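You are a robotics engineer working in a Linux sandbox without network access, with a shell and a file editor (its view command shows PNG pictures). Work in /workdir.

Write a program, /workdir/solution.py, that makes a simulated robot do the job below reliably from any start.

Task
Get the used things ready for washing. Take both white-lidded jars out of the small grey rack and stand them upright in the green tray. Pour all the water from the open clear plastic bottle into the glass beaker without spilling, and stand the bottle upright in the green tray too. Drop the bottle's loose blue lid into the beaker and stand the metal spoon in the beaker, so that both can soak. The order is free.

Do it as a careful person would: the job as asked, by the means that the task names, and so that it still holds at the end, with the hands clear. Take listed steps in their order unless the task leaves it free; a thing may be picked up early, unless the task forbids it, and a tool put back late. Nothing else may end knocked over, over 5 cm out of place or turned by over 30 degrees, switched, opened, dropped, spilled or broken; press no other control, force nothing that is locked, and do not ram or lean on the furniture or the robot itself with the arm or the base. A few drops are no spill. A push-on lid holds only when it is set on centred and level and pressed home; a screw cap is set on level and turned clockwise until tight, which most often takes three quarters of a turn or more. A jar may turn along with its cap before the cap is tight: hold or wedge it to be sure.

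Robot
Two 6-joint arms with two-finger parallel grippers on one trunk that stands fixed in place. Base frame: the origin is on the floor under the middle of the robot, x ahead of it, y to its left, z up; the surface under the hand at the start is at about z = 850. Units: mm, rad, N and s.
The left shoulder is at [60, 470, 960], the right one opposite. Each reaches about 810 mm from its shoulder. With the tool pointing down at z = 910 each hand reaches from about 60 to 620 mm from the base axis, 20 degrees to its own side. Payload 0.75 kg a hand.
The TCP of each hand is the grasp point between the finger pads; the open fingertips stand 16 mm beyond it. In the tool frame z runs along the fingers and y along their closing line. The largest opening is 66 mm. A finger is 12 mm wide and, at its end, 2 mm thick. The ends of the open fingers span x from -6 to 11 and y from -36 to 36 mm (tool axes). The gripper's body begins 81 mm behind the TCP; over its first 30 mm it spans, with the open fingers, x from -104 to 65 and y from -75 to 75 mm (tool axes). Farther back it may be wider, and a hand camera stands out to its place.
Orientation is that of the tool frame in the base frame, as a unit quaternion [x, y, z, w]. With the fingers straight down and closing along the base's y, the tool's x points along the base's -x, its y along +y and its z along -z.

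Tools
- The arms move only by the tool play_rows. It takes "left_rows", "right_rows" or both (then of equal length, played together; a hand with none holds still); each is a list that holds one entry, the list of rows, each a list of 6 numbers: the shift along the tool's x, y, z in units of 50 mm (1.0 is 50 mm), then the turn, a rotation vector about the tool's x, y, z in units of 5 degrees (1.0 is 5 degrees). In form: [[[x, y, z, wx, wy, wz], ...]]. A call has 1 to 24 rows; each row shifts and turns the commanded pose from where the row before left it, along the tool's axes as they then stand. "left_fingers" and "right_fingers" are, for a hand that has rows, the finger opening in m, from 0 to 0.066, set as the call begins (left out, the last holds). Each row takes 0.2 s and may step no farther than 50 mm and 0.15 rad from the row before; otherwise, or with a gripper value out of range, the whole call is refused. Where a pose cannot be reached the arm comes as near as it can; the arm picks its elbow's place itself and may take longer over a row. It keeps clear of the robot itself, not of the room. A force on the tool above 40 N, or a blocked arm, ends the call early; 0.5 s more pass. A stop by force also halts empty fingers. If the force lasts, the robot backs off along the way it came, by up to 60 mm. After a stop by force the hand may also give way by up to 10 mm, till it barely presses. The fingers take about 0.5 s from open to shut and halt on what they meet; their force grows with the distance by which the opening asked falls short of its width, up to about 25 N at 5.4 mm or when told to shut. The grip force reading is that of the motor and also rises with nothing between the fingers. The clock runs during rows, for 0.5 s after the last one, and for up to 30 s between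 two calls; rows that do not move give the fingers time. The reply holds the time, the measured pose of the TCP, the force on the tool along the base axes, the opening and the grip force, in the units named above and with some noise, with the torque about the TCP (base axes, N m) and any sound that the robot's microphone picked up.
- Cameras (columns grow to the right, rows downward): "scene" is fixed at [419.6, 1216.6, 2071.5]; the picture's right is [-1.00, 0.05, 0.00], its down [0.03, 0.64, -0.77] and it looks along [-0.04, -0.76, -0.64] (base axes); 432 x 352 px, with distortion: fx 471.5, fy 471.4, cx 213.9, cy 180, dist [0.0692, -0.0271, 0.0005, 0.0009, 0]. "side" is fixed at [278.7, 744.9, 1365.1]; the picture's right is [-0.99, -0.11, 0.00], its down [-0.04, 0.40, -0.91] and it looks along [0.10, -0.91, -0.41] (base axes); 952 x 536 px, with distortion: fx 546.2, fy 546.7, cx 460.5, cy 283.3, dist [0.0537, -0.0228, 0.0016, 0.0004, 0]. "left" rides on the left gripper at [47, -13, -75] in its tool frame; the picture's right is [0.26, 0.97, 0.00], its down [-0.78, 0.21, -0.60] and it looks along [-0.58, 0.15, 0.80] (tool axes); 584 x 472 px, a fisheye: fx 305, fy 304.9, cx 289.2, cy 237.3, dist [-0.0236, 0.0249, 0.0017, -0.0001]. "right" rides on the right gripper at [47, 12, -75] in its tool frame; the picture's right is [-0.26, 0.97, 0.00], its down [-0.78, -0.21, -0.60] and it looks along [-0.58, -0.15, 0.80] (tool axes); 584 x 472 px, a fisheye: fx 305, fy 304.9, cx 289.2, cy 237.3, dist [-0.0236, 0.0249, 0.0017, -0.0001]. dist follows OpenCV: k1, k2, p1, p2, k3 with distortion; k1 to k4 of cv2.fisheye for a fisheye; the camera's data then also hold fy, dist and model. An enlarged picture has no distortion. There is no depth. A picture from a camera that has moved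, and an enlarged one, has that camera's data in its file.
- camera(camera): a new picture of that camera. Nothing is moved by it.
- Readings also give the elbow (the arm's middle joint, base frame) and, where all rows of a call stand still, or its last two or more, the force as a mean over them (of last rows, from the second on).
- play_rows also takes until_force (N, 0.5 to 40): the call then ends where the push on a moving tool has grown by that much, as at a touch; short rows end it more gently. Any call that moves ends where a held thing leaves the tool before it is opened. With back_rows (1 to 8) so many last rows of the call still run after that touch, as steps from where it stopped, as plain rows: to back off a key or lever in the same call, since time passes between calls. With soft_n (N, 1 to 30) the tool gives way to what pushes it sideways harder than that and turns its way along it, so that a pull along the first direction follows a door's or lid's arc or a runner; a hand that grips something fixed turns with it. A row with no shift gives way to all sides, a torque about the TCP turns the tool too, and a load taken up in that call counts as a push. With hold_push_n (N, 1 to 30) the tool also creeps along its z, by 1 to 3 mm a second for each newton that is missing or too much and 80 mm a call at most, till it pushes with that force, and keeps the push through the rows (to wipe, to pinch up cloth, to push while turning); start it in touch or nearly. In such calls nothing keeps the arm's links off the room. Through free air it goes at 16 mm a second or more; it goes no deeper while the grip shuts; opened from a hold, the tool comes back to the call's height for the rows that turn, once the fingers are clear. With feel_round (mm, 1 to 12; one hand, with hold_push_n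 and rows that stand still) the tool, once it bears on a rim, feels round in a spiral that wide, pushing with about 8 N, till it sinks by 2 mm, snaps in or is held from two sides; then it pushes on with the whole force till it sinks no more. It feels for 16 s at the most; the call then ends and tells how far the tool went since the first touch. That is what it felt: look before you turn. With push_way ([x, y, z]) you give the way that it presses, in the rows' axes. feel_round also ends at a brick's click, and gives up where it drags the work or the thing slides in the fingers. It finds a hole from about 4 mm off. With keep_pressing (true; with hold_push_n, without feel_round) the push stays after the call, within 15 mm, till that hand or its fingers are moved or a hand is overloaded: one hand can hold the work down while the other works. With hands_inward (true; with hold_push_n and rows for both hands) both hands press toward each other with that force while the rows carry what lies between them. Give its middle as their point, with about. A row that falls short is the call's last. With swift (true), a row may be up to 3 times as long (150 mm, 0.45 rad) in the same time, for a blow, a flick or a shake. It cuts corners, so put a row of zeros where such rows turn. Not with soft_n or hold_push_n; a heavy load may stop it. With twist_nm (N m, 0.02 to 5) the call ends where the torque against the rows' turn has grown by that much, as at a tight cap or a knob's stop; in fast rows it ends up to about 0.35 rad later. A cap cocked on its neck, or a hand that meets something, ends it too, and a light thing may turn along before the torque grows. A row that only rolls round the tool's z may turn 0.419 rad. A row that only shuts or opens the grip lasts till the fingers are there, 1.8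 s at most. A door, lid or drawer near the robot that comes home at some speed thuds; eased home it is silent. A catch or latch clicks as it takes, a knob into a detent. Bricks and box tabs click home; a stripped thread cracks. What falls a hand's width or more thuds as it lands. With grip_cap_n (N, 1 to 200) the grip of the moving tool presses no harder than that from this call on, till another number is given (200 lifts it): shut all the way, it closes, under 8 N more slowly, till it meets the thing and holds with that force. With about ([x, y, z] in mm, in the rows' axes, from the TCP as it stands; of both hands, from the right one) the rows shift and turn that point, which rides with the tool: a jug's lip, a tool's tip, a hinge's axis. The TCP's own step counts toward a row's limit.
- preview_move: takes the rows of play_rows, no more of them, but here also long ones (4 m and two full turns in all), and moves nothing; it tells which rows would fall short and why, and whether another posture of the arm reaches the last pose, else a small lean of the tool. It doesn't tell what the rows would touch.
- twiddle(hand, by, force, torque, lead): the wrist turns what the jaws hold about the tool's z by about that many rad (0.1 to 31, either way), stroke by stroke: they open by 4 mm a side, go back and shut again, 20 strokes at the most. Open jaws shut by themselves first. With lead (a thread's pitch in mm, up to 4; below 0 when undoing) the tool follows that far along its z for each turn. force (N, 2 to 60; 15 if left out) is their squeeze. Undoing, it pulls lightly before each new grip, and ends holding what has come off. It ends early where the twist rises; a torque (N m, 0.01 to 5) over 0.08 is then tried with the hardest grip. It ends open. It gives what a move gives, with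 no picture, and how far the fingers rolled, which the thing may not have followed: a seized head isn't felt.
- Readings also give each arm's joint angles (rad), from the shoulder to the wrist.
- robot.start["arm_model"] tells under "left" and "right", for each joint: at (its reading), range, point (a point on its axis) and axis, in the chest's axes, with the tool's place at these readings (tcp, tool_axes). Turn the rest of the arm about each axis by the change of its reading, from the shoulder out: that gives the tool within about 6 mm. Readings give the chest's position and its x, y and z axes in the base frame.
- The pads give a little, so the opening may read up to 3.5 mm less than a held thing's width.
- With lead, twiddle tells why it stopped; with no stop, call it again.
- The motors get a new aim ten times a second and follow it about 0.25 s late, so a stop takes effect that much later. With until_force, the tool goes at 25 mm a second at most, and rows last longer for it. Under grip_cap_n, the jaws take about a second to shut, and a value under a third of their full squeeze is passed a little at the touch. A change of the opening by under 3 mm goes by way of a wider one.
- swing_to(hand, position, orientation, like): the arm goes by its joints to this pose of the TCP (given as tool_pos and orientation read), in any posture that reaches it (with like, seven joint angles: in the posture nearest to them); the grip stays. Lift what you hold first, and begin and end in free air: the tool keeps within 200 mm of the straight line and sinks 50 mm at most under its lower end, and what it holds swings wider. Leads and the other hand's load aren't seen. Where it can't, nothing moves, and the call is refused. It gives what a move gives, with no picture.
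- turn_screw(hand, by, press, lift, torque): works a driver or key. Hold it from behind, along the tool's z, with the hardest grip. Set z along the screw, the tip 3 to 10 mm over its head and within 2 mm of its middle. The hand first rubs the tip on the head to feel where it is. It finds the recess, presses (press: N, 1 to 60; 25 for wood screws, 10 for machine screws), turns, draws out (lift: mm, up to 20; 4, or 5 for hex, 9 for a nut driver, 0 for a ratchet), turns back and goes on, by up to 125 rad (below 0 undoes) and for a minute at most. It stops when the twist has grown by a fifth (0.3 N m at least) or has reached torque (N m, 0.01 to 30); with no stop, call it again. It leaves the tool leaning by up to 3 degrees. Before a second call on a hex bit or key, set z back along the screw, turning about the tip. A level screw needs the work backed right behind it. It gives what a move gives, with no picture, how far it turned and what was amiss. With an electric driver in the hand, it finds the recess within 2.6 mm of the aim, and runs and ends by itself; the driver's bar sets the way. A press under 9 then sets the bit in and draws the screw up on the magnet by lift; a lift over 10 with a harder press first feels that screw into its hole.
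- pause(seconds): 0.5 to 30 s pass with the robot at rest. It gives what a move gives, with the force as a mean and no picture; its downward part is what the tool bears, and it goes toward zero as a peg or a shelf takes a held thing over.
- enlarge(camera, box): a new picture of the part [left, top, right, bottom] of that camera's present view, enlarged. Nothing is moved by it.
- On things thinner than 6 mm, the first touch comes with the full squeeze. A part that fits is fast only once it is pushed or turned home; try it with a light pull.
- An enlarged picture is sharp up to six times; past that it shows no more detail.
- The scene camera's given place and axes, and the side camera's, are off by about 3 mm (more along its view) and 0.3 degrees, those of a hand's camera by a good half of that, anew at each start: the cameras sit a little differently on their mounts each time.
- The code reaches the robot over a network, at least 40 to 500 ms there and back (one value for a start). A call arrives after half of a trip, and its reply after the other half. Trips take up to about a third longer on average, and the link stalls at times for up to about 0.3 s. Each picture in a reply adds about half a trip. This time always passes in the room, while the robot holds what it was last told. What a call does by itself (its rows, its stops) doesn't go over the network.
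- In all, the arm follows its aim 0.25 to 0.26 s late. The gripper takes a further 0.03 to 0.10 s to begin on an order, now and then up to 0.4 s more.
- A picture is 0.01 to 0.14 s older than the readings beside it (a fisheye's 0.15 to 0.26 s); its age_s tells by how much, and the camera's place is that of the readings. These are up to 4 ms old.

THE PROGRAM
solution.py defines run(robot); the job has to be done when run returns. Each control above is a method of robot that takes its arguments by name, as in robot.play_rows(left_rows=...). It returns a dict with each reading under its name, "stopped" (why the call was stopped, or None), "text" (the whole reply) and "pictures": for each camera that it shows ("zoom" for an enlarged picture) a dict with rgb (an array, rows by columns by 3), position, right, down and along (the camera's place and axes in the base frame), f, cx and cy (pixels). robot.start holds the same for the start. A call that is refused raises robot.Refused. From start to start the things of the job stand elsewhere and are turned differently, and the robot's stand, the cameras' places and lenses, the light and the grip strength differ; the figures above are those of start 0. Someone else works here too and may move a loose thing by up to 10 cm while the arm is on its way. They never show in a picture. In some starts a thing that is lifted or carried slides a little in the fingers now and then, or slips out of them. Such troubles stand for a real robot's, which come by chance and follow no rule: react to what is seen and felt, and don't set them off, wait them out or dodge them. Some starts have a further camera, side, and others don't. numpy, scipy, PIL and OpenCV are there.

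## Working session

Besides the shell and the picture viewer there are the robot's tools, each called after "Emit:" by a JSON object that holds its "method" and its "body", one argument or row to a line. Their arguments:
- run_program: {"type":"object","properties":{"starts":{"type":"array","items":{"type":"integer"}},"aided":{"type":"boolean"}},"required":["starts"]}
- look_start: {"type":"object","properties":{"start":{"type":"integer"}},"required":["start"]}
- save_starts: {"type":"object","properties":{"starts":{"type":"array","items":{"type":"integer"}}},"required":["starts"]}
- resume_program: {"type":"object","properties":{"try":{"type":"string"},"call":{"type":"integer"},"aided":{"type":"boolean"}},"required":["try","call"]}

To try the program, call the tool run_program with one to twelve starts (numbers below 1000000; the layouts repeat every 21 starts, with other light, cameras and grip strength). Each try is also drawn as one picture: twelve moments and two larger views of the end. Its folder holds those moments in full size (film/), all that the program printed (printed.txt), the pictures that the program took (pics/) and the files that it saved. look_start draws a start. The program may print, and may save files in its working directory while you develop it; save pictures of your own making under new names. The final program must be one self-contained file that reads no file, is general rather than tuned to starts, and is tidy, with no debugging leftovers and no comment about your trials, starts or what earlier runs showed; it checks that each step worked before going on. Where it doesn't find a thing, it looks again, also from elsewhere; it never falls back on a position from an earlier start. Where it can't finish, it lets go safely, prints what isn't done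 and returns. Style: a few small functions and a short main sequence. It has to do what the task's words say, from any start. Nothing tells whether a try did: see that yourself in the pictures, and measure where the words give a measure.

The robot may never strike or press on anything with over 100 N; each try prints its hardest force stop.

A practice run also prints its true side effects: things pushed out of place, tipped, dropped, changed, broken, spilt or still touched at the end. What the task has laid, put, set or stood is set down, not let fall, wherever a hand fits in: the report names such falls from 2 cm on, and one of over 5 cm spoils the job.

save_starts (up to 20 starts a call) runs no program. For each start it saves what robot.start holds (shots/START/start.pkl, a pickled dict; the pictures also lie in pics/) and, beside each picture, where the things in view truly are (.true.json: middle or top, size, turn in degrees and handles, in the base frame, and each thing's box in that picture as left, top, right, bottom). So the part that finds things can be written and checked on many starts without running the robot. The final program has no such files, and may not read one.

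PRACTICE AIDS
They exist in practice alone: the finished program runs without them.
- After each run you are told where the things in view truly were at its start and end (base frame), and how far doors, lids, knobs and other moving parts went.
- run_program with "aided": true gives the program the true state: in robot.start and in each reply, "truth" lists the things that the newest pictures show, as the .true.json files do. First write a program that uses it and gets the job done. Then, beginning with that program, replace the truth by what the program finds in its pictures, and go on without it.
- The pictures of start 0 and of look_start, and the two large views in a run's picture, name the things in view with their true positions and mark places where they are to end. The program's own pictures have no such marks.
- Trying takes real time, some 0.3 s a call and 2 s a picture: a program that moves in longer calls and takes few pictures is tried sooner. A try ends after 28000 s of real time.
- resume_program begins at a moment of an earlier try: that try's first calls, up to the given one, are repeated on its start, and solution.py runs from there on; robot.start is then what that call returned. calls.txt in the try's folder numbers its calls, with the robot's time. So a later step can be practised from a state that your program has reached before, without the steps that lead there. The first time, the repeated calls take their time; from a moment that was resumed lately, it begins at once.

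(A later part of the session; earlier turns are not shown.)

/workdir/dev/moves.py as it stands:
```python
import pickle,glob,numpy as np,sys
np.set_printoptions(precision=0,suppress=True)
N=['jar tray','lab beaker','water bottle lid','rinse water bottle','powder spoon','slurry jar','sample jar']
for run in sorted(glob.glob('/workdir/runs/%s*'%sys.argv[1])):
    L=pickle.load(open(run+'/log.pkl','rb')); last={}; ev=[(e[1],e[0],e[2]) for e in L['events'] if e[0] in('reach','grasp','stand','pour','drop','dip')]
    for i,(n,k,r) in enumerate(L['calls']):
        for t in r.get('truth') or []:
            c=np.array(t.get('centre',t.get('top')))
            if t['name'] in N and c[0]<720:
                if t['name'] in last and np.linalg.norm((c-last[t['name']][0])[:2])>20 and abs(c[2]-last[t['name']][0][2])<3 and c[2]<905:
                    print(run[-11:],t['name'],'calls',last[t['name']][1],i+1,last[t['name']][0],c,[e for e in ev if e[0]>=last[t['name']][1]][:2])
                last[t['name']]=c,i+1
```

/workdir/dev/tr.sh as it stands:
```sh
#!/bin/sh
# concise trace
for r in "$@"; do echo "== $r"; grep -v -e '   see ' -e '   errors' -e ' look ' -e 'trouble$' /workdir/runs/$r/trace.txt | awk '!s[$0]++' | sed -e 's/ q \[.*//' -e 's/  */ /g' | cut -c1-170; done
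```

Emit:
{"method": "run_program", "body": {
  "starts": [29,30,31,32,33,34,35,36,37,38,39,40],
  "aided": true
}}

```text
start 29: the program ran to its end; ended at 349 s after 201 calls; force stops 0; side effects: none; picture: runs/012_start29/film.png
truly, at the start (base frame, mm): rinse water bottle middle [519.0, -196.0, 897.0], turned -148.0 degrees; lab beaker middle [272.0, -65.0, 897.0], turned 180.0 degrees; jar tray top [590.0, 86.0, 854.0], turned 96.0 degrees; slurry jar middle [401.0, 180.0, 878.0], turned -90.0 degrees; sample jar middle [401.0, 100.0, 878.0], turned -50.0 degrees; water bottle lid middle [320.0, 40.0, 855.0], turned -90.0 degrees; powder spoon middle [355.0, -237.0, 857.0], turned -131.0 degrees; emergency stop button middle [580.0, -540.0, 1093.0], slid to 0.0 (shut 0.0, open 8.0); ethanol pump middle [595.0, 450.0, 1046.0], slid to -0.0 (shut 0.0, open 20.0); cell light switch middle [597.0, -485.0, 1016.0], turned to 90.0 degrees (shut 0.0, open 90.0); next button middle [602.0, -430.0, 1018.0], slid to -0.0 (shut 0.0, open 4.0); cell power switch middle [598.0, -540.0, 1016.0], turned to 90.0 degrees (shut 0.0, open 90.0); back button middle [602.0, -375.0, 1018.0], slid to -0.0 (shut 0.0, open 4.0); crucible middle [533.0, -495.0, 872.0], turned -90.0 degrees; crucible middle [533.0, -540.0, 872.0], turned -53.0 degrees; ethanol dispenser middle [571.0, 450.0, 936.0], turned -90.0 degrees
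truly, at the end (base frame, mm): rinse water bottle middle [619.0, 31.0, 901.0], turned -129.0 degrees; lab beaker middle [270.0, -59.0, 897.0], turned -178.0 degrees; jar tray top [590.0, 86.0, 854.0], turned 96.0 degrees; slurry jar middle [557.0, 84.0, 878.0], turned -91.0 degrees; sample jar middle [617.0, 121.0, 878.0], turned -73.0 degrees; water bottle lid middle [270.0, -58.0, 859.0], turned -115.0 degrees; powder spoon middle [252.0, -44.0, 928.0], turned -45.0 degrees; mixer time dial middle [379.0, -794.0, 888.0], turned to 0.0 degrees (shut 0.0, open 90.0); mixer start button middle [384.0, -753.0, 890.0], slid to -0.0 (shut 0.0, open 4.0); lab balance side door middle [490.0, 829.0, 1042.0], slid to 0.0 (shut 0.0, open 108.0)
truly, parts that move: emergency stop button slides from 0 (shut) to 8 (open) mm: 0 at the start, 0 to 0 on the way, 0 at the end; ethanol pump slides from 0 (shut) to 20 (open) mm: -0 at the start, -0 to -0 on the way, -0 at the end; cell light switch turns from 0 (shut) to 90 (open) degrees: 90 at the start, 90 to 90 on the way, 90 at the end; next button slides from 0 (shut) to 4 (open) mm: -0 at the start, -0 to -0 on the way, -0 at the end; cell power switch turns from 0 (shut) to 90 (open) degrees: 90 at the start, 90 to 90 on the way, 90 at the end; back button slides from 0 (shut) to 4 (open) mm: -0 at the start, -0 to -0 on the way, -0 at the end; lab balance tare button slides from 0 (shut) to 2 (open) mm: -0 at the start, -0 to -0 on the way, -0 at the end; mixer hood turns from 0 (shut) to 80 (open) degrees: -0 at the start, -0 to -0 on the way, -0 at the end
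robot time 348, real 1081, calls 201

start 30: the program ran to its end; ended at 425 s after 223 calls; force stops 0; side effects: none; picture: runs/012_start30/film.png
truly, at the start (base frame, mm): rinse water bottle middle [519.0, -69.0, 897.0], turned -91.0 degrees; lab beaker middle [340.0, 45.0, 897.0], turned 116.0 degrees; jar tray top [591.0, 145.0, 854.0], turned -80.0 degrees; slurry jar middle [401.0, 280.0, 878.0], turned -90.0 degrees; sample jar middle [401.0, 200.0, 878.0], turned -50.0 degrees; water bottle lid middle [320.0, 140.0, 855.0], turned -90.0 degrees; powder spoon middle [358.0, -301.0, 857.0], turned 7.0 degrees; emergency stop button middle [580.0, -440.0, 1093.0], slid to 0.0 (shut 0.0, open 8.0); mixer hood middle [500.0, -645.0, 977.0], turned to -0.0 degrees (shut 0.0, open 80.0); cell power switch middle [598.0, -440.0, 1016.0], turned to 90.0 degrees (shut 0.0, open 90.0); jar lid middle [401.0, 200.0, 901.0], turned -50.0 degrees; mixer start button middle [384.0, -653.0, 890.0], slid to -0.0 (shut 0.0, open 4.0); cell light switch middle [597.0, -385.0, 1016.0], turned to 90.0 degrees (shut 0.0, open 90.0); mixer cup middle [500.0, -645.0, 940.0], turned to -0.0 degrees (shut 0.0, open 360.0); jar lid middle [401.0, 280.0, 901.0], turned -90.0 degrees; mixer time dial middle [379.0, -694.0, 888.0], turned to 0.0 degrees (shut 0.0, open 90.0)
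truly, at the end (base frame, mm): rinse water bottle middle [617.0, 96.0, 901.0], turned -83.0 degrees; lab beaker middle [338.0, 46.0, 897.0], turned 116.0 degrees; jar tray top [591.0, 145.0, 854.0], turned -80.0 degrees; slurry jar middle [582.0, 207.0, 878.0], turned -150.0 degrees; sample jar middle [561.0, 140.0, 878.0], turned 22.0 degrees; water bottle lid middle [339.0, 46.0, 859.0], turned -67.0 degrees; powder spoon middle [334.0, 70.0, 928.0], turned -75.0 degrees; mixer time dial middle [379.0, -694.0, 888.0], turned to 0.0 degrees (shut 0.0, open 90.0); mixer start button middle [384.0, -653.0, 890.0], slid to -0.0 (shut 0.0, open 4.0)
truly, parts that move: emergency stop button slides from 0 (shut) to 8 (open) mm: 0 at the start, 0 to 0 on the way, 0 at the end; mixer hood turns from 0 (shut) to 80 (open) degrees: -0 at the start, -0 to -0 on the way, -0 at the end; cell power switch turns from 0 (shut) to 90 (open) degrees: 90 at the start, 90 to 90 on the way, 90 at the end; mixer start button slides from 0 (shut) to 4 (open) mm: -0 at the start, -0 to -0 on the way, -0 at the end; cell light switch turns from 0 (shut) to 90 (open) degrees: 90 at the start, 90 to 90 on the way, 90 at the end; mixer cup turns from 0 (shut) to 360 (open) degrees: -0 at the start, -0 to -0 on the way, -0 at the end; mixer time dial turns from 0 (shut) to 90 (open) degrees: 0 at the start, 0 to 0 on the way, 0 at the end; next button slides from 0 (shut) to 4 (open) mm: -0 at the start, -0 to -0 on the way, -0 at the end
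334 Trouble: the spoon slipped out of the fingers
robot time 424, real 1148, calls 223

start 31: the program ran to its end; ended at 414 s after 207 calls; force stops 0; side effects: none; picture: runs/012_start31/film.png
truly, at the start (base frame, mm): rinse water bottle middle [558.0, -234.0, 897.0], turned 165.0 degrees; lab beaker middle [379.0, -139.0, 897.0], turned 163.0 degrees; jar tray top [555.0, 20.0, 854.0], turned -95.0 degrees; slurry jar middle [401.0, 180.0, 878.0], turned -90.0 degrees; sample jar middle [401.0, 100.0, 878.0], turned -50.0 degrees; water bottle lid middle [320.0, 40.0, 855.0], turned -90.0 degrees; powder spoon middle [294.0, -275.0, 857.0], turned 75.0 degrees; ethanol pump middle [595.0, 450.0, 1046.0], slid to -0.0 (shut 0.0, open 20.0); ethanol dispenser middle [571.0, 450.0, 936.0], turned -90.0 degrees; jar lid middle [401.0, 100.0, 901.0], turned -50.0 degrees; jar lid middle [401.0, 180.0, 901.0], turned -90.0 degrees; lab balance side door middle [490.0, 829.0, 1042.0], slid to 0.0 (shut 0.0, open 108.0); grit pot middle [600.0, 575.0, 880.0], turned -90.0 degrees
truly, at the end (base frame, mm): rinse water bottle middle [550.0, -36.0, 901.0], turned -112.0 degrees; lab beaker middle [379.0, -139.0, 897.0], turned 163.0 degrees; jar tray top [555.0, 20.0, 854.0], turned -95.0 degrees; slurry jar middle [586.0, 48.0, 878.0], turned -17.0 degrees; sample jar middle [531.0, 88.0, 878.0], turned -73.0 degrees; water bottle lid middle [380.0, -145.0, 859.0], turned -113.0 degrees; powder spoon middle [367.0, -115.0, 930.0], turned -68.0 degrees; mixer time dial middle [379.0, -794.0, 888.0], turned to 0.0 degrees (shut 0.0, open 90.0); mixer start button middle [384.0, -753.0, 890.0], slid to -0.0 (shut 0.0, open 4.0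); lab balance side door middle [490.0, 829.0, 1042.0], slid to 0.0 (shut 0.0, open 108.0)
truly, parts that move: ethanol pump slides from 0 (shut) to 20 (open) mm: -0 at the start, -0 to -0 on the way, -0 at the end; lab balance side door slides from 0 (shut) to 108 (open) mm: 0 at the start, 0 to 0 on the way, 0 at the end; lab balance tare button slides from 0 (shut) to 2 (open) mm: -0 at the start, -0 to -0 on the way, -0 at the end; mixer start button slides from 0 (shut) to 4 (open) mm: -0 at the start, -0 to -0 on the way, -0 at the end; mixer time dial turns from 0 (shut) to 90 (open) degrees: 0 at the start, 0 to 0 on the way, 0 at the end; mixer hood turns from 0 (shut) to 80 (open) degrees: -0 at the start, -0 to -0 on the way, -0 at the end; mixer cup turns from 0 (shut) to 360 (open) degrees: -0 at the start, -0 to -0 on the way, -0 at the end; back button slides from 0 (shut) to 4 (open) mm: -0 at the start, -0 to -0 on the way, -0 at the end
robot time 411, real 1107, calls 207

start 32: the program ran to its end; ended at 424 s after 202 calls; force stops 1, the hardest at 40 N; side effects: none; picture: runs/012_start32/film.png
truly, at the start (base frame, mm): rinse water bottle middle [553.0, -326.0, 897.0], turned -172.0 degrees; lab beaker middle [361.0, -128.0, 897.0], turned -75.0 degrees; jar tray top [553.0, -159.0, 854.0], turned -103.0 degrees; slurry jar middle [401.0, 130.0, 878.0], turned -90.0 degrees; sample jar middle [401.0, 50.0, 878.0], turned -50.0 degrees; water bottle lid middle [320.0, -10.0, 855.0], turned -90.0 degrees; powder spoon middle [419.0, -456.0, 857.0], turned -172.0 degrees; ethanol pump middle [595.0, 400.0, 1046.0], slid to -0.0 (shut 0.0, open 20.0); lab balance side door middle [490.0, 779.0, 1042.0], slid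 to 0.0 (shut 0.0, open 108.0); ethanol dispenser middle [571.0, 400.0, 936.0], turned -90.0 degrees; jar lid middle [401.0, 50.0, 901.0], turned -50.0 degrees; back button middle [602.0, -425.0, 1018.0], slid to -0.0 (shut 0.0, open 4.0); jar tray middle [553.0, -159.0, 864.0], turned -103.0 degrees; grit pot middle [600.0, 525.0, 880.0], turned -90.0 degrees; lab balance tare button middle [372.0, 820.0, 911.0], slid to -0.0 (shut 0.0, open 2.0)
truly, at the end (base frame, mm): rinse water bottle middle [547.0, -187.0, 901.0], turned -31.0 degrees; lab beaker middle [360.0, -128.0, 897.0], turned -75.0 degrees; jar tray top [553.0, -159.0, 854.0], turned -103.0 degrees; slurry jar middle [527.0, -119.0, 878.0], turned -174.0 degrees; sample jar middle [596.0, -103.0, 878.0], turned -74.0 degrees; water bottle lid middle [363.0, -140.0, 859.0], turned -103.0 degrees; powder spoon middle [353.0, -104.0, 930.0], turned -73.0 degrees; lab balance tare button middle [372.0, 820.0, 911.0], slid to -0.0 (shut 0.0, open 2.0); mixer time dial middle [379.0, -844.0, 888.0], turned to 0.0 degrees (shut 0.0, open 90.0); mixer start button middle [384.0, -803.0, 890.0], slid to -0.0 (shut 0.0, open 4.0); lab balance side door middle [490.0, 779.0, 1042.0], slid to 0.0 (shut 0.0, open 108.0)
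truly, parts that move: ethanol pump slides from 0 (shut) to 20 (open) mm: -0 at the start, -0 to -0 on the way, -0 at the end; lab balance side door slides from 0 (shut) to 108 (open) mm: 0 at the start, 0 to 0 on the way, 0 at the end; back button slides from 0 (shut) to 4 (open) mm: -0 at the start, -0 to -0 on the way, -0 at the end; lab balance tare button slides from 0 (shut) to 2 (open) mm: -0 at the start, -0 to -0 on the way, -0 at the end; mixer start button slides from 0 (shut) to 4 (open) mm: -0 at the start, -0 to -0 on the way, -0 at the end; mixer time dial turns from 0 (shut) to 90 (open) degrees: 0 at the start, 0 to 0 on the way, 0 at the end; next button slides from 0 (shut) to 4 (open) mm: -0 at the start, -0 to -0 on the way, -0 at the end; emergency stop button slides from 0 (shut) to 8 (open) mm: 0 at the start, 0 to 0 on the way, 0 at the end
260 Trouble: the right arm was stopped (stopped in row 4 (right hand): the force on the tool passed its limit at 40 N (the readings are from after the stop); the commanded pose is now the measured one)
robot time 422, real 1118, calls 202

start 33: the program ran to its end; ended at 449 s after 253 calls; force stops 1, the hardest at 40 N; side effects: none; picture: runs/012_start33/film.png
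truly, at the start (base frame, mm): rinse water bottle middle [586.0, -283.0, 897.0], turned 5.0 degrees; lab beaker middle [459.0, -90.0, 897.0], turned -93.0 degrees; jar tray top [589.0, 115.0, 854.0], turned -61.0 degrees; slurry jar middle [401.0, 180.0, 878.0], turned -90.0 degrees; sample jar middle [401.0, 100.0, 878.0], turned -50.0 degrees; water bottle lid middle [320.0, 40.0, 855.0], turned -90.0 degrees; powder spoon middle [329.0, -413.0, 857.0], turned -36.0 degrees; ethanol pump middle [595.0, 450.0, 1046.0], slid to -0.0 (shut 0.0, open 20.0); ethanol dispenser middle [571.0, 450.0, 936.0], turned -90.0 degrees; back button middle [602.0, -375.0, 1018.0], slid to -0.0 (shut 0.0, open 4.0); jar lid middle [401.0, 180.0, 901.0], turned -90.0 degrees; next button middle [602.0, -430.0, 1018.0], slid to -0.0 (shut 0.0, open 4.0); lab balance side door middle [490.0, 829.0, 1042.0], slid to 0.0 (shut 0.0, open 108.0); jar lid middle [401.0, 100.0, 901.0], turned -50.0 degrees; grit pot middle [600.0, 575.0, 880.0], turned -90.0 degrees
truly, at the end (base frame, mm): rinse water bottle middle [621.0, 61.0, 901.0], turned -44.0 degrees; lab beaker middle [457.0, -92.0, 897.0], turned -94.0 degrees; jar tray top [589.0, 115.0, 854.0], turned -61.0 degrees; slurry jar middle [603.0, 158.0, 878.0], turned 19.0 degrees; sample jar middle [547.0, 127.0, 878.0], turned -15.0 degrees; water bottle lid middle [456.0, -99.0, 859.0], turned -100.0 degrees; powder spoon middle [458.0, -64.0, 932.0], turned -91.0 degrees; lab balance tare button middle [372.0, 870.0, 911.0], slid to -0.0 (shut 0.0, open 2.0); mixer time dial middle [379.0, -794.0, 888.0], turned to 0.0 degrees (shut 0.0, open 90.0); mixer start button middle [384.0, -753.0, 890.0], slid to -0.0 (shut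 0.0, open 4.0); lab balance side door middle [490.0, 829.0, 1042.0], slid to 0.0 (shut 0.0, open 108.0)
truly, parts that move: ethanol pump slides from 0 (shut) to 20 (open) mm: -0 at the start, -0 to -0 on the way, -0 at the end; back button slides from 0 (shut) to 4 (open) mm: -0 at the start, -0 to -0 on the way, -0 at the end; next button slides from 0 (shut) to 4 (open) mm: -0 at the start, -0 to -0 on the way, -0 at the end; lab balance side door slides from 0 (shut) to 108 (open) mm: 0 at the start, 0 to 0 on the way, 0 at the end; lab balance tare button slides from 0 (shut) to 2 (open) mm: -0 at the start, -0 to -0 on the way, -0 at the end; mixer start button slides from 0 (shut) to 4 (open) mm: -0 at the start, -0 to -0 on the way, -0 at the end; mixer time dial turns from 0 (shut) to 90 (open) degrees: 0 at the start, 0 to 0 on the way, 0 at the end; cell light switch turns from 0 (shut) to 90 (open) degrees: 90 at the start, 90 to 90 on the way, 90 at the end
368 Trouble: the fingers missed the spoon
robot time 448, real 1176, calls 253

start 34: the program ran to its end; ended at 380 s after 214 calls; force stops 0; side effects: none; picture: runs/012_start34/film.png
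truly, at the start (base frame, mm): rinse water bottle middle [507.0, -163.0, 897.0], turned 24.0 degrees; lab beaker middle [428.0, -21.0, 897.0], turned 41.0 degrees; jar tray top [607.0, -8.0, 854.0], turned 87.0 degrees; slurry jar middle [401.0, 230.0, 878.0], turned -90.0 degrees; sample jar middle [401.0, 150.0, 878.0], turned -50.0 degrees; water bottle lid middle [320.0, 90.0, 855.0], turned -90.0 degrees; powder spoon middle [308.0, -261.0, 857.0], turned 87.0 degrees; emergency stop button middle [580.0, -490.0, 1093.0], slid to 0.0 (shut 0.0, open 8.0); ethanol pump middle [595.0, 500.0, 1046.0], slid to -0.0 (shut 0.0, open 20.0); cell power switch middle [598.0, -490.0, 1016.0], turned to 90.0 degrees (shut 0.0, open 90.0); cell light switch middle [597.0, -435.0, 1016.0], turned to 90.0 degrees (shut 0.0, open 90.0); next button middle [602.0, -380.0, 1018.0], slid to -0.0 (shut 0.0, open 4.0); mixer hood middle [500.0, -695.0, 977.0], turned to -0.0 degrees (shut 0.0, open 80.0); back button middle [602.0, -325.0, 1018.0], slid to -0.0 (shut 0.0, open 4.0); jar lid middle [401.0, 230.0, 901.0], turned -90.0 degrees; mixer start button middle [384.0, -703.0, 890.0], slid to -0.0 (shut 0.0, open 4.0)
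truly, at the end (base frame, mm): rinse water bottle middle [608.0, -62.0, 901.0], turned 0.0 degrees; lab beaker middle [424.0, -22.0, 897.0], turned 40.0 degrees; jar tray top [607.0, -8.0, 854.0], turned 87.0 degrees; slurry jar middle [642.0, 52.0, 878.0], turned -30.0 degrees; sample jar middle [575.0, 25.0, 878.0], turned 11.0 degrees; water bottle lid middle [429.0, -29.0, 859.0], turned -120.0 degrees; powder spoon middle [447.0, -6.0, 931.0], turned -144.0 degrees; lab balance tare button middle [371.0, 920.0, 911.0], slid to -0.0 (shut 0.0, open 2.0); mixer time dial middle [379.0, -744.0, 888.0], turned to 0.0 degrees (shut 0.0, open 90.0); mixer start button middle [384.0, -703.0, 890.0], slid to -0.0 (shut 0.0, open 4.0)
truly, parts that move: emergency stop button slides from 0 (shut) to 8 (open) mm: 0 at the start, 0 to 0 on the way, 0 at the end; ethanol pump slides from 0 (shut) to 20 (open) mm: -0 at the start, -0 to -0 on the way, -0 at the end; cell power switch turns from 0 (shut) to 90 (open) degrees: 90 at the start, 90 to 90 on the way, 90 at the end; cell light switch turns from 0 (shut) to 90 (open) degrees: 90 at the start, 90 to 90 on the way, 90 at the end; next button slides from 0 (shut) to 4 (open) mm: -0 at the start, -0 to -0 on the way, -0 at the end; mixer hood turns from 0 (shut) to 80 (open) degrees: -0 at the start, -0 to -0 on the way, -0 at the end; back button slides from 0 (shut) to 4 (open) mm: -0 at the start, -0 to -0 on the way, -0 at the end; mixer start button slides from 0 (shut) to 4 (open) mm: -0 at the start, -0 to -0 on the way, -0 at the end
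robot time 377, real 1052, calls 214

start 35: the program ran to its end; ended at 420 s after 233 calls; force stops 0; side effects: none; picture: runs/012_start35/film.png
truly, at the start (base frame, mm): rinse water bottle middle [546.0, -258.0, 897.0], turned 57.0 degrees; lab beaker middle [348.0, -85.0, 897.0], turned 171.0 degrees; jar tray top [631.0, 103.0, 854.0], turned 81.0 degrees; slurry jar middle [401.0, 180.0, 878.0], turned -90.0 degrees; sample jar middle [401.0, 100.0, 878.0], turned -50.0 degrees; water bottle lid middle [320.0, 40.0, 855.0], turned -90.0 degrees; powder spoon middle [381.0, -378.0, 857.0], turned 53.0 degrees; ethanol pump middle [595.0, 450.0, 1046.0], slid to -0.0 (shut 0.0, open 20.0); jar lid middle [401.0, 100.0, 901.0], turned -50.0 degrees; ethanol dispenser middle [571.0, 450.0, 936.0], turned -90.0 degrees; jar lid middle [401.0, 180.0, 901.0], turned -90.0 degrees; lab balance side door middle [490.0, 829.0, 1042.0], slid to 0.0 (shut 0.0, open 108.0); grit pot middle [600.0, 575.0, 880.0], turned -90.0 degrees
truly, at the end (base frame, mm): rinse water bottle middle [598.0, 45.0, 901.0], turned 127.0 degrees; lab beaker middle [350.0, -88.0, 897.0], turned 170.0 degrees; jar tray top [631.0, 103.0, 854.0], turned 81.0 degrees; slurry jar middle [607.0, 138.0, 878.0], turned -90.0 degrees; sample jar middle [664.0, 133.0, 878.0], turned -110.0 degrees; water bottle lid middle [350.0, -96.0, 894.0], turned -90.0 degrees; powder spoon middle [306.0, -101.0, 858.0], turned 96.0 degrees; lab balance tare button middle [372.0, 870.0, 911.0], slid to -0.0 (shut 0.0, open 2.0); mixer time dial middle [379.0, -794.0, 888.0], turned to 0.0 degrees (shut 0.0, open 90.0); mixer start button middle [384.0, -753.0, 890.0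], slid to -0.0 (shut 0.0, open 4.0); lab balance side door middle [490.0, 829.0, 1042.0], slid to 0.0 (shut 0.0, open 108.0)
truly, parts that move: ethanol pump slides from 0 (shut) to 20 (open) mm: -0 at the start, -0 to -0 on the way, -0 at the end; lab balance side door slides from 0 (shut) to 108 (open) mm: 0 at the start, 0 to 0 on the way, 0 at the end; lab balance tare button slides from 0 (shut) to 2 (open) mm: -0 at the start, -0 to -0 on the way, -0 at the end; mixer start button slides from 0 (shut) to 4 (open) mm: -0 at the start, -0 to -0 on the way, -0 at the end; mixer time dial turns from 0 (shut) to 90 (open) degrees: 0 at the start, 0 to 0 on the way, 0 at the end; mixer hood turns from 0 (shut) to 80 (open) degrees: -0 at the start, -0 to -0 on the way, -0 at the end; mixer cup turns from 0 (shut) to 360 (open) degrees: -0 at the start, -0 to -0 on the way, -0 at the end; back button slides from 0 (shut) to 4 (open) mm: -0 at the start, -0 to -0 on the way, -0 at the end
robot time 419, real 1133, calls 233

start 36: the program ran to its end; ended at 376 s after 201 calls; force stops 0; side effects: none; picture: runs/012_start36/film.png
truly, at the start (base frame, mm): rinse water bottle middle [534.0, -113.0, 897.0], turned 91.0 degrees; lab beaker middle [434.0, 87.0, 897.0], turned 76.0 degrees; jar tray top [618.0, 112.0, 854.0], turned -81.0 degrees; slurry jar middle [401.0, 280.0, 878.0], turned -90.0 degrees; sample jar middle [401.0, 200.0, 878.0], turned -50.0 degrees; water bottle lid middle [320.0, 140.0, 855.0], turned -90.0 degrees; powder spoon middle [344.0, -127.0, 857.0], turned 148.0 degrees; emergency stop button middle [580.0, -440.0, 1093.0], slid to 0.0 (shut 0.0, open 8.0); mixer hood middle [500.0, -645.0, 977.0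], turned to -0.0 degrees (shut 0.0, open 80.0); jar lid middle [401.0, 200.0, 901.0], turned -50.0 degrees; cell power switch middle [598.0, -440.0, 1016.0], turned to 90.0 degrees (shut 0.0, open 90.0); mixer start button middle [384.0, -653.0, 890.0], slid to -0.0 (shut 0.0, open 4.0); cell light switch middle [597.0, -385.0, 1016.0], turned to 90.0 degrees (shut 0.0, open 90.0); mixer cup middle [500.0, -645.0, 940.0], turned to -0.0 degrees (shut 0.0, open 360.0); jar lid middle [401.0, 280.0, 901.0], turned -90.0 degrees; mixer time dial middle [379.0, -694.0, 888.0], turned to 0.0 degrees (shut 0.0, open 90.0)
truly, at the end (base frame, mm): rinse water bottle middle [602.0, 49.0, 901.0], turned 176.0 degrees; lab beaker middle [433.0, 87.0, 897.0], turned 76.0 degrees; jar tray top [618.0, 112.0, 854.0], turned -81.0 degrees; slurry jar middle [642.0, 150.0, 878.0], turned -40.0 degrees; sample jar middle [579.0, 169.0, 878.0], turned -63.0 degrees; water bottle lid middle [438.0, 82.0, 859.0], turned -91.0 degrees; powder spoon middle [452.0, 105.0, 930.0], turned -140.0 degrees; mixer time dial middle [379.0, -694.0, 888.0], turned to 0.0 degrees (shut 0.0, open 90.0); mixer start button middle [384.0, -653.0, 890.0], slid to -0.0 (shut 0.0, open 4.0)
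truly, parts that move: emergency stop button slides from 0 (shut) to 8 (open) mm: 0 at the start, 0 to 0 on the way, 0 at the end; mixer hood turns from 0 (shut) to 80 (open) degrees: -0 at the start, -0 to -0 on the way, -0 at the end; cell power switch turns from 0 (shut) to 90 (open) degrees: 90 at the start, 90 to 90 on the way, 90 at the end; mixer start button slides from 0 (shut) to 4 (open) mm: -0 at the start, -0 to -0 on the way, -0 at the end; cell light switch turns from 0 (shut) to 90 (open) degrees: 90 at the start, 90 to 90 on the way, 90 at the end; mixer cup turns from 0 (shut) to 360 (open) degrees: -0 at the start, -0 to -0 on the way, -0 at the end; mixer time dial turns from 0 (shut) to 90 (open) degrees: 0 at the start, 0 to 0 on the way, 0 at the end; next button slides from 0 (shut) to 4 (open) mm: -0 at the start, -0 to -0 on the way, -0 at the end
robot time 375, real 1038, calls 201

start 37: the program ran to its end; ended at 345 s after 204 calls; force stops 0; side effects: none; picture: runs/012_start37/film.png
truly, at the start (base frame, mm): rinse water bottle middle [477.0, -257.0, 897.0], turned -162.0 degrees; lab beaker middle [309.0, -32.0, 897.0], turned -85.0 degrees; jar tray top [588.0, 46.0, 854.0], turned -77.0 degrees; slurry jar middle [401.0, 180.0, 878.0], turned -90.0 degrees; sample jar middle [401.0, 100.0, 878.0], turned -50.0 degrees; water bottle lid middle [320.0, 40.0, 855.0], turned -90.0 degrees; powder spoon middle [343.0, -297.0, 857.0], turned 49.0 degrees; ethanol pump middle [595.0, 450.0, 1046.0], slid to -0.0 (shut 0.0, open 20.0); back button middle [602.0, -375.0, 1018.0], slid to -0.0 (shut 0.0, open 4.0); ethanol dispenser middle [571.0, 450.0, 936.0], turned -90.0 degrees; jar lid middle [401.0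, 100.0, 901.0], turned -50.0 degrees; jar lid middle [401.0, 180.0, 901.0], turned -90.0 degrees; next button middle [602.0, -430.0, 1018.0], slid to -0.0 (shut 0.0, open 4.0); lab balance side door middle [490.0, 829.0, 1042.0], slid to 0.0 (shut 0.0, open 108.0); grit pot middle [600.0, 575.0, 880.0], turned -90.0 degrees
truly, at the end (base frame, mm): rinse water bottle middle [598.0, 18.0, 901.0], turned -67.0 degrees; lab beaker middle [308.0, -32.0, 897.0], turned -86.0 degrees; jar tray top [588.0, 46.0, 854.0], turned -77.0 degrees; slurry jar middle [548.0, 70.0, 878.0], turned -66.0 degrees; sample jar middle [608.0, 112.0, 878.0], turned -99.0 degrees; water bottle lid middle [309.0, -34.0, 859.0], turned -78.0 degrees; powder spoon middle [293.0, -14.0, 930.0], turned -50.0 degrees; lab balance tare button middle [371.0, 870.0, 911.0], slid to -0.0 (shut 0.0, open 2.0); mixer time dial middle [379.0, -794.0, 888.0], turned to 0.0 degrees (shut 0.0, open 90.0); mixer start button middle [384.0, -753.0, 890.0], slid to -0.0 (shut 0.0, open 4.0); lab balance side door middle [490.0, 829.0, 1042.0], slid to 0.0 (shut 0.0, open 108.0)
truly, parts that move: ethanol pump slides from 0 (shut) to 20 (open) mm: -0 at the start, -0 to -0 on the way, -0 at the end; back button slides from 0 (shut) to 4 (open) mm: -0 at the start, -0 to -0 on the way, -0 at the end; next button slides from 0 (shut) to 4 (open) mm: -0 at the start, -0 to -0 on the way, -0 at the end; lab balance side door slides from 0 (shut) to 108 (open) mm: 0 at the start, 0 to 0 on the way, 0 at the end; lab balance tare button slides from 0 (shut) to 2 (open) mm: -0 at the start, -0 to -0 on the way, -0 at the end; mixer start button slides from 0 (shut) to 4 (open) mm: -0 at the start, -0 to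 -0 on the way, -0 at the end; mixer time dial turns from 0 (shut) to 90 (open) degrees: 0 at the start, 0 to 0 on the way, 0 at the end; cell light switch turns from 0 (shut) to 90 (open) degrees: 90 at the start, 90 to 90 on the way, 90 at the end
robot time 344, real 991, calls 204

start 38: the program ran to its end; ended at 363 s after 208 calls; force stops 0; side effects: none; picture: runs/012_start38/film.png
truly, at the start (base frame, mm): rinse water bottle middle [571.0, -199.0, 897.0], turned -150.0 degrees; lab beaker middle [356.0, -137.0, 897.0], turned 34.0 degrees; jar tray top [639.0, -49.0, 854.0], turned 177.0 degrees; slurry jar middle [451.0, 180.0, 878.0], turned -90.0 degrees; sample jar middle [451.0, 100.0, 878.0], turned -50.0 degrees; water bottle lid middle [370.0, 40.0, 855.0], turned -90.0 degrees; powder spoon middle [433.0, -332.0, 857.0], turned 138.0 degrees; ethanol pump middle [645.0, 450.0, 1046.0], slid to -0.0 (shut 0.0, open 20.0); jar lid middle [451.0, 180.0, 901.0], turned -90.0 degrees; back button middle [652.0, -375.0, 1018.0], slid to -0.0 (shut 0.0, open 4.0); ethanol dispenser middle [621.0, 450.0, 936.0], turned -90.0 degrees; jar lid middle [451.0, 100.0, 901.0], turned -50.0 degrees
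truly, at the end (base frame, mm): rinse water bottle middle [642.0, -51.0, 901.0], turned 162.0 degrees; lab beaker middle [353.0, -139.0, 897.0], turned 35.0 degrees; jar tray top [639.0, -49.0, 854.0], turned 176.0 degrees; slurry jar middle [577.0, -13.0, 878.0], turned 162.0 degrees; sample jar middle [575.0, -76.0, 878.0], turned -62.0 degrees; water bottle lid middle [354.0, -138.0, 859.0], turned -102.0 degrees; powder spoon middle [376.0, -150.0, 930.0], turned 147.0 degrees; mixer time dial middle [429.0, -794.0, 888.0], turned to 0.0 degrees (shut 0.0, open 90.0)
truly, parts that move: ethanol pump slides from 0 (shut) to 20 (open) mm: -0 at the start, -0 to -0 on the way, -0 at the end; back button slides from 0 (shut) to 4 (open) mm: -0 at the start, -0 to -0 on the way, -0 at the end; lab balance tare button slides from 0 (shut) to 2 (open) mm: -0 at the start, -0 to -0 on the way, -0 at the end; mixer time dial turns from 0 (shut) to 90 (open) degrees: 0 at the start, 0 to 0 on the way, 0 at the end; next button slides from 0 (shut) to 4 (open) mm: -0 at the start, -0 to -0 on the way, -0 at the end; cell light switch turns from 0 (shut) to 90 (open) degrees: 90 at the start, 90 to 90 on the way, 90 at the end; mixer start button slides from 0 (shut) to 4 (open) mm: -0 at the start, -0 to -0 on the way, -0 at the end; emergency stop button slides from 0 (shut) to 8 (open) mm: 0 at the start, 0 to 0 on the way, 0 at the end
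robot time 360, real 1020, calls 208

start 39: the program ran to its end; ended at 375 s after 221 calls; force stops 0; side effects: none; picture: runs/012_start39/film.png
truly, at the start (base frame, mm): rinse water bottle middle [557.0, -177.0, 897.0], turned -56.0 degrees; lab beaker middle [321.0, 34.0, 897.0], turned 178.0 degrees; jar tray top [602.0, 75.0, 854.0], turned -67.0 degrees; slurry jar middle [401.0, 280.0, 878.0], turned -90.0 degrees; sample jar middle [401.0, 200.0, 878.0], turned -50.0 degrees; water bottle lid middle [320.0, 140.0, 855.0], turned -90.0 degrees; powder spoon middle [358.0, -268.0, 857.0], turned 115.0 degrees; emergency stop button middle [580.0, -440.0, 1093.0], slid to 0.0 (shut 0.0, open 8.0); jar lid middle [401.0, 200.0, 901.0], turned -50.0 degrees; mixer hood middle [500.0, -645.0, 977.0], turned to -0.0 degrees (shut 0.0, open 80.0); jar lid middle [401.0, 280.0, 901.0], turned -90.0 degrees; cell power switch middle [598.0, -440.0, 1016.0], turned to 90.0 degrees (shut 0.0, open 90.0); mixer start button middle [384.0, -653.0, 890.0], slid to -0.0 (shut 0.0, open 4.0); cell light switch middle [597.0, -385.0, 1016.0], turned to 90.0 degrees (shut 0.0, open 90.0); mixer cup middle [500.0, -645.0, 940.0], turned to -0.0 degrees (shut 0.0, open 360.0); mixer time dial middle [379.0, -694.0, 888.0], turned to 0.0 degrees (shut 0.0, open 90.0)
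truly, at the end (base frame, mm): rinse water bottle middle [601.0, 8.0, 901.0], turned 27.0 degrees; lab beaker middle [321.0, 34.0, 897.0], turned 178.0 degrees; jar tray top [602.0, 75.0, 854.0], turned -67.0 degrees; slurry jar middle [601.0, 74.0, 878.0], turned -66.0 degrees; sample jar middle [575.0, 133.0, 878.0], turned -14.0 degrees; water bottle lid middle [324.0, 27.0, 859.0], turned -79.0 degrees; powder spoon middle [306.0, 55.0, 930.0], turned -50.0 degrees; mixer time dial middle [379.0, -694.0, 888.0], turned to 0.0 degrees (shut 0.0, open 90.0); mixer start button middle [384.0, -653.0, 890.0], slid to -0.0 (shut 0.0, open 4.0); lab balance side door middle [490.0, 929.0, 1042.0], slid to 0.0 (shut 0.0, open 108.0)
truly, parts that move: emergency stop button slides from 0 (shut) to 8 (open) mm: 0 at the start, 0 to 0 on the way, 0 at the end; mixer hood turns from 0 (shut) to 80 (open) degrees: -0 at the start, -0 to -0 on the way, -0 at the end; cell power switch turns from 0 (shut) to 90 (open) degrees: 90 at the start, 90 to 90 on the way, 90 at the end; mixer start button slides from 0 (shut) to 4 (open) mm: -0 at the start, -0 to -0 on the way, -0 at the end; cell light switch turns from 0 (shut) to 90 (open) degrees: 90 at the start, 90 to 90 on the way, 90 at the end; mixer cup turns from 0 (shut) to 360 (open) degrees: -0 at the start, -0 to -0 on the way, -0 at the end; mixer time dial turns from 0 (shut) to 90 (open) degrees: 0 at the start, 0 to 0 on the way, 0 at the end; next button slides from 0 (shut) to 4 (open) mm: -0 at the start, -0 to -0 on the way, -0 at the end
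robot time 372, real 1046, calls 221

start 40: the program ran to its end; ended at 523 s after 252 calls; force stops 0; side effects: none; picture: runs/012_start40/film.png
truly, at the start (base frame, mm): rinse water bottle middle [573.0, -222.0, 897.0], turned -76.0 degrees; lab beaker middle [388.0, -16.0, 897.0], turned 139.0 degrees; jar tray top [609.0, -51.0, 854.0], turned 127.0 degrees; slurry jar middle [401.0, 230.0, 878.0], turned -90.0 degrees; sample jar middle [401.0, 150.0, 878.0], turned -50.0 degrees; water bottle lid middle [320.0, 90.0, 855.0], turned -90.0 degrees; powder spoon middle [331.0, -155.0, 857.0], turned 121.0 degrees; jar lid middle [401.0, 150.0, 901.0], turned -50.0 degrees; jar lid middle [401.0, 230.0, 901.0], turned -90.0 degrees; transfer rack middle [420.0, 190.0, 858.0], turned -90.0 degrees; back button middle [602.0, -325.0, 1018.0], slid to -0.0 (shut 0.0, open 4.0)
truly, at the end (base frame, mm): rinse water bottle middle [624.0, -81.0, 901.0], turned -5.0 degrees; lab beaker middle [388.0, -18.0, 897.0], turned 138.0 degrees; jar tray top [609.0, -51.0, 854.0], turned 127.0 degrees; slurry jar middle [579.0, -55.0, 878.0], turned -66.0 degrees; sample jar middle [570.0, 2.0, 878.0], turned -134.0 degrees; water bottle lid middle [395.0, -17.0, 859.0], turned -39.0 degrees; powder spoon middle [396.0, 6.0, 930.0], turned -112.0 degrees; mixer time dial middle [379.0, -744.0, 888.0], turned to 0.0 degrees (shut 0.0, open 90.0); mixer start button middle [384.0, -703.0, 890.0], slid to -0.0 (shut 0.0, open 4.0); lab balance side door middle [490.0, 879.0, 1042.0], slid to 0.0 (shut 0.0, open 108.0)
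truly, parts that move: back button slides from 0 (shut) to 4 (open) mm: -0 at the start, -0 to -0 on the way, -0 at the end; lab balance tare button slides from 0 (shut) to 2 (open) mm: -0 at the start, -0 to -0 on the way, -0 at the end; lab balance side door slides from 0 (shut) to 108 (open) mm: 0 at the start, 0 to 0 on the way, 0 at the end; mixer start button slides from 0 (shut) to 4 (open) mm: -0 at the start, -0 to -0 on the way, -0 at the end; mixer time dial turns from 0 (shut) to 90 (open) degrees: 0 at the start, 0 to 0 on the way, 0 at the end; mixer hood turns from 0 (shut) to 80 (open) degrees: -0 at the start, -0 to -0 on the way, -0 at the end; mixer cup turns from 0 (shut) to 360 (open) degrees: -0 at the start, -0 to -0 on the way, -0 at the end; emergency stop button slides from 0 (shut) to 8 (open) mm: 0 at the start, 0 to 0 on the way, 0 at the end
robot time 521, real 1298, calls 252
```

```bash
cd /workdir/dev && sh tr.sh 012_start35 | sed -n '/plan spoon/,$p'; sh tr.sh 012_start32 | sed -n '/plan first/,/plan lid/p'; sh tr.sh 012_start30 | sed -n '/plan spoon/,$p';  sh tr.sh 012_start33 | sed -n '/plan spoon/,$p'; python3 moves.py 012
```

```text
345.6 plan spoon right cost 5.8 pitch 78 h 15 flip 1
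371.4 reach spoon call 203 at [ 346.9 -417.2 865.1] miss [ 1.3 -0.7 2.9] rot 0.2 w 36.2 F [3.0, -0.4, 7.2]
372.5 close spoon call 205 0.70 shown 0.96 [-1.1 0.2 0. ]
374.6 grasp spoon call 207 at [ 346.9 -417.2 865.1] miss [ 0.5 -0.8 2.4] rot 0.2 w 7.8 F [0.0, 0.4, 3.0]
376.8 TRUE moved call 209 powder spoon [ 382. -379. 857.] -> [ 382. -382. 879.] tilt 24
376.8 in hand spoon call 209 [ 9.7 -0.6 22.2] tilt off 24 w 7.8 z 879.0
380.2 in hand spoon call 210 [17. 0.7 34.4] tilt off 5 w 7.8 z 1031.0
387.1 in hand spoon call 213 [19.1 -0.8 35.5] tilt off 35 w 7.8 z 1020.0
391.2 seek beaker 0.20 d1067 lat 26.1 dep 9.6 [314.9 -73.9 850. ]
395.3 in hand spoon call 218 [20.2 -1.4 38. ] tilt off 42 w 7.8 z 943.0
395.3 dip spoon call 218 at [344.4 -92.4 980.3] miss [ 0.1 -0.2 -0. ] rot 0.1 w 7.8 F [1.8, 0.7, 5.0]
396.3 TRUE moved call 220 lab beaker [348. -86. 897.] -> [350. -88. 897.] tilt 0
397.3 TRUE moved call 221 powder spoon [325. -51. 940.] -> [298. -89. 872.] tilt 131
399.5 TRUE moved call 222 powder spoon [298. -89. 872.] -> [ 306. -101. 858.] tilt 176
408.4 handle 0.8639988975708833
419.2 seek bottle 0.44 d1154 lat 2.4 dep -1.2 [592.2 44.6 854. ]
419.2 seek first jar 0.67 d1231 lat 2.2 dep 0.7 [657.8 134.2 854. ]
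419.2 seek second jar 0.70 d1224 lat 1.7 dep 0.8 [600.5 138.9 854. ]
164.3 plan first jar right cost 4.8 pitch 52 h 46 flip 1
178.9 reach first jar call 72 at [394.5 143.8 900. ] miss [-1.9 2.2 -2.1] rot 0.3 w 60.8 F [-15.6, -27.8, -2.7]
180.3 close first jar call 74 0.63 shown 1.00 [2.8 3.2 0. ]
182.8 grasp first jar call 75 at [394.5 143.8 900. ] miss [-0.8 2.8 -2.5] rot 0.4 w 33.0 F [-0.5, 1.8, 3.3]
185.8 in hand first jar call 77 [-1.5 0.3 -2.6] tilt off -0 w 33.0 z 921.0
194.4 tray 2.067315701241284 [32.9 30.7 4. ]
204.3 seek tray 0.56 d1611 lat 1.6 dep 0.2 [ 544.7 -143.9 850. ]
211.1 stand first jar call 90 at [ 523. -104.7 896. ] miss [-0.6 1.9 0.5] rot 0.8 w 33.0 F [8.0, 12.2, 9.9]
219.9 plan second jar right cost 9.0 pitch 66 h 46 flip 1
233.4 reach second jar call 102 at [394.7 64.5 900. ] miss [-0.3 1.2 -2.1] rot 0.4 w 61.1 F [-10.8, -16.1, 0.7]
234.8 close second jar call 104 0.67 shown 1.00 [0.1 1.8 0. ]
237.4 grasp second jar call 105 at [394.7 64.5 900. ] miss [ 1.7 2. -2.5] rot 0.4 w 32.6 F [-10.7, -16.6, 0.1]
240.3 in hand second jar call 107 [ 0.4 -0.6 -2.8] tilt off 1 w 32.6 z 925.0
247.3 in hand second jar call 109 [ 0.4 -0.3 -6.8] tilt off 0 w 32.6 z 993.0
247.3 tray 8.105423160035631 [ 65.7 -30.7 4. ]
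254.6 seek tray 0.43 d1611 lat 0.7 dep 0.2 [ 545.9 -144.2 850. ]
260.2 STOP call 118 play_rows stopped in row 4 (right hand): the force on the tool passed its limit at 40 N (the readings are from after the stop); the commanded pose is 
260.2 PRINT Trouble: the right arm was stopped (stopped in row 4 (right hand): the force on the tool passed its limit at 40 N (the readings are from after the stop); the 
269.4 tray 7.997671756207589 [ 65.7 -30.7 4. ]
276.8 seek tray 0.48 d1611 lat 0.2 dep 0.2 [ 546.5 -144.1 850. ]
283.5 stand second jar call 131 at [591. -86.5 896. ] miss [1.7 0.3 6. ] rot 0.6 w 32.6 F [5.7, 5.7, 6.0]
292.4 plan lid right cost 8.9 pitch 90 h 16 flip 1
277.6 plan spoon right cost 5.9 pitch 78 h 15 flip 1
315.3 plan spoon right cost 5.6 pitch 78 h 15 flip 1
327.2 reach spoon call 169 at [ 311.9 -311.9 865.1] miss [1.7 0.3 3. ] rot 0.5 w 35.9 F [0.6, 0.6, 7.8]
328.5 close spoon call 171 0.62 shown 1.00 [-1.2 1.5 0. ]
331.0 grasp spoon call 173 at [ 311.9 -311.9 865.1] miss [ 1.2 -0.7 2.8] rot 0.4 w 7.8 F [-2.0, -0.3, 1.0]
333.5 TRUE moved call 175 powder spoon [ 358. -303. 857.] -> [ 353. -307. 857.] tilt 18
333.5 in hand spoon call 175 [15.7 -4.8 42.1] tilt off 18 w 0.0 z 857.0
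333.5 PRINT Trouble: the spoon slipped out of the fingers
334.4 STOP call 176 play_rows stopped in row 1 (right hand): the held thing left the tool; the commanded pose is now the measured one
346.1 seek spoon 0.48 d1218 [ 354. -310.6 852. ]
346.1 plan spoon right cost 5.9 pitch 78 h 15 flip 1
369.5 reach spoon call 193 at [ 306.4 -320.8 865.1] miss [-0.3 -1.8 2.1] rot 0.5 w 36.1 F [-2.6, 0.5, 21.4]
370.8 close spoon call 195 0.42 shown 0.88 [-2.6 0.5 0. ]
373.3 TRUE moved call 197 powder spoon [ 353. -307. 857.] -> [ 355. -314. 857.] tilt 20
373.3 grasp spoon call 197 at [ 306.4 -320.8 865.1] miss [ 0.4 -3.4 2.5] rot 0.4 w 7.8 F [2.7, 0.3, 9.6]
375.9 in hand spoon call 199 [-1.9 -5.6 -2.6] tilt off 93 w 1.8 z 904.0
379.8 in hand spoon call 200 [-0.5 -3.9 -1.7] tilt off 75 w 1.8 z 1065.0
387.3 in hand spoon call 203 [-2. -4.6 -0.3] tilt off 58 w 1.8 z 1036.0
390.6 in hand spoon call 204 [-2.7 -4.4 -0.2] tilt off 2 w 1.8 z 1041.0
391.9 seek beaker 0.67 d1022 lat 1.2 dep -0.2 [338.9 44.2 850. ]
396.5 dip spoon call 208 at [344.1 36.8 980.3] miss [2.9 0.2 5.1] rot 1.0 w 1.8 F [1.6, 0.3, 8.3]
411.8 handle 0.625600103848468
423.6 seek bottle 0.52 d1047 lat 0.9 dep 0.0 [618.6 93.3 854. ]
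423.6 seek first jar 0.75 d1015 lat 1.0 dep -0.2 [562.9 136.7 854. ]
423.6 seek second jar 0.73 d1000 lat 1.3 dep -0.0 [583.7 204.5 854. ]
349.8 plan spoon right cost 5.8 pitch 78 h 15 flip 1
361.2 reach spoon call 200 at [ 289.9 -377.8 865.1] miss [1.6 0.5 2.9] rot 0.8 w 36.1 F [-1.8, 3.8, 17.8]
362.4 close spoon call 202 0.41 shown 1.00 [ 6.4 -4.4 0. ]
364.5 STOP call 204 play_rows stopped in row 1 (right hand): the force on the tool passed its limit at 40 N (the readings are from after the stop); the commanded pose is 
364.5 grasp spoon call 204 at [ 289.9 -377.8 865.1] miss [ 0.7 -1.4 2.8] rot 0.5 w 16.1 F [-0.7, -2.3, -4.2]
368.4 PRINT Trouble: the fingers missed the spoon
377.8 seek spoon 0.67 d1168 [ 328. -408.8 852. ]
377.8 plan spoon right cost 6.0 pitch 78 h 15 flip 1
397.8 reach spoon call 223 at [ 291.6 -380.4 865.1] miss [-1.9 -0.3 2.5] rot 0.2 w 35.5 F [-6.7, 1.0, 17.7]
398.9 close spoon call 225 0.38 shown 1.00 [3.1 3.4 0. ]
401.1 grasp spoon call 227 at [ 291.6 -380.4 865.1] miss [-1.5 0.2 2.8] rot 0.2 w 8.1 F [1.9, 1.2, 9.6]
403.3 TRUE moved call 229 powder spoon [ 328. -414. 857.] -> [ 331. -415. 899.] tilt 0
403.3 in hand spoon call 229 [0.2 1.7 2.9] tilt off -0 w 7.9 z 899.0
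414.7 in hand spoon call 233 [2.2 0.1 5.8] tilt off 5 w 8.1 z 1029.0
419.0 seek beaker 0.47 d1412 lat 2.9 dep -3.5 [458.6 -89.5 850. ]
423.3 dip spoon call 238 at [461.1 -93.3 980.3] miss [ 0.5 -0.4 1.7] rot 0.3 w 8.1 F [1.8, 1.7, 8.4]
437.0 handle 0.7291981176618691
448.1 seek bottle 0.53 d1572 lat 2.5 dep -2.9 [621.8 64.5 854. ]
448.1 seek first jar 0.70 d1642 lat 1.6 dep -0.3 [604.8 164. 854. ]
448.1 seek second jar 0.65 d1601 lat 1.5 dep 0.3 [549.1 133.6 854. ]
```

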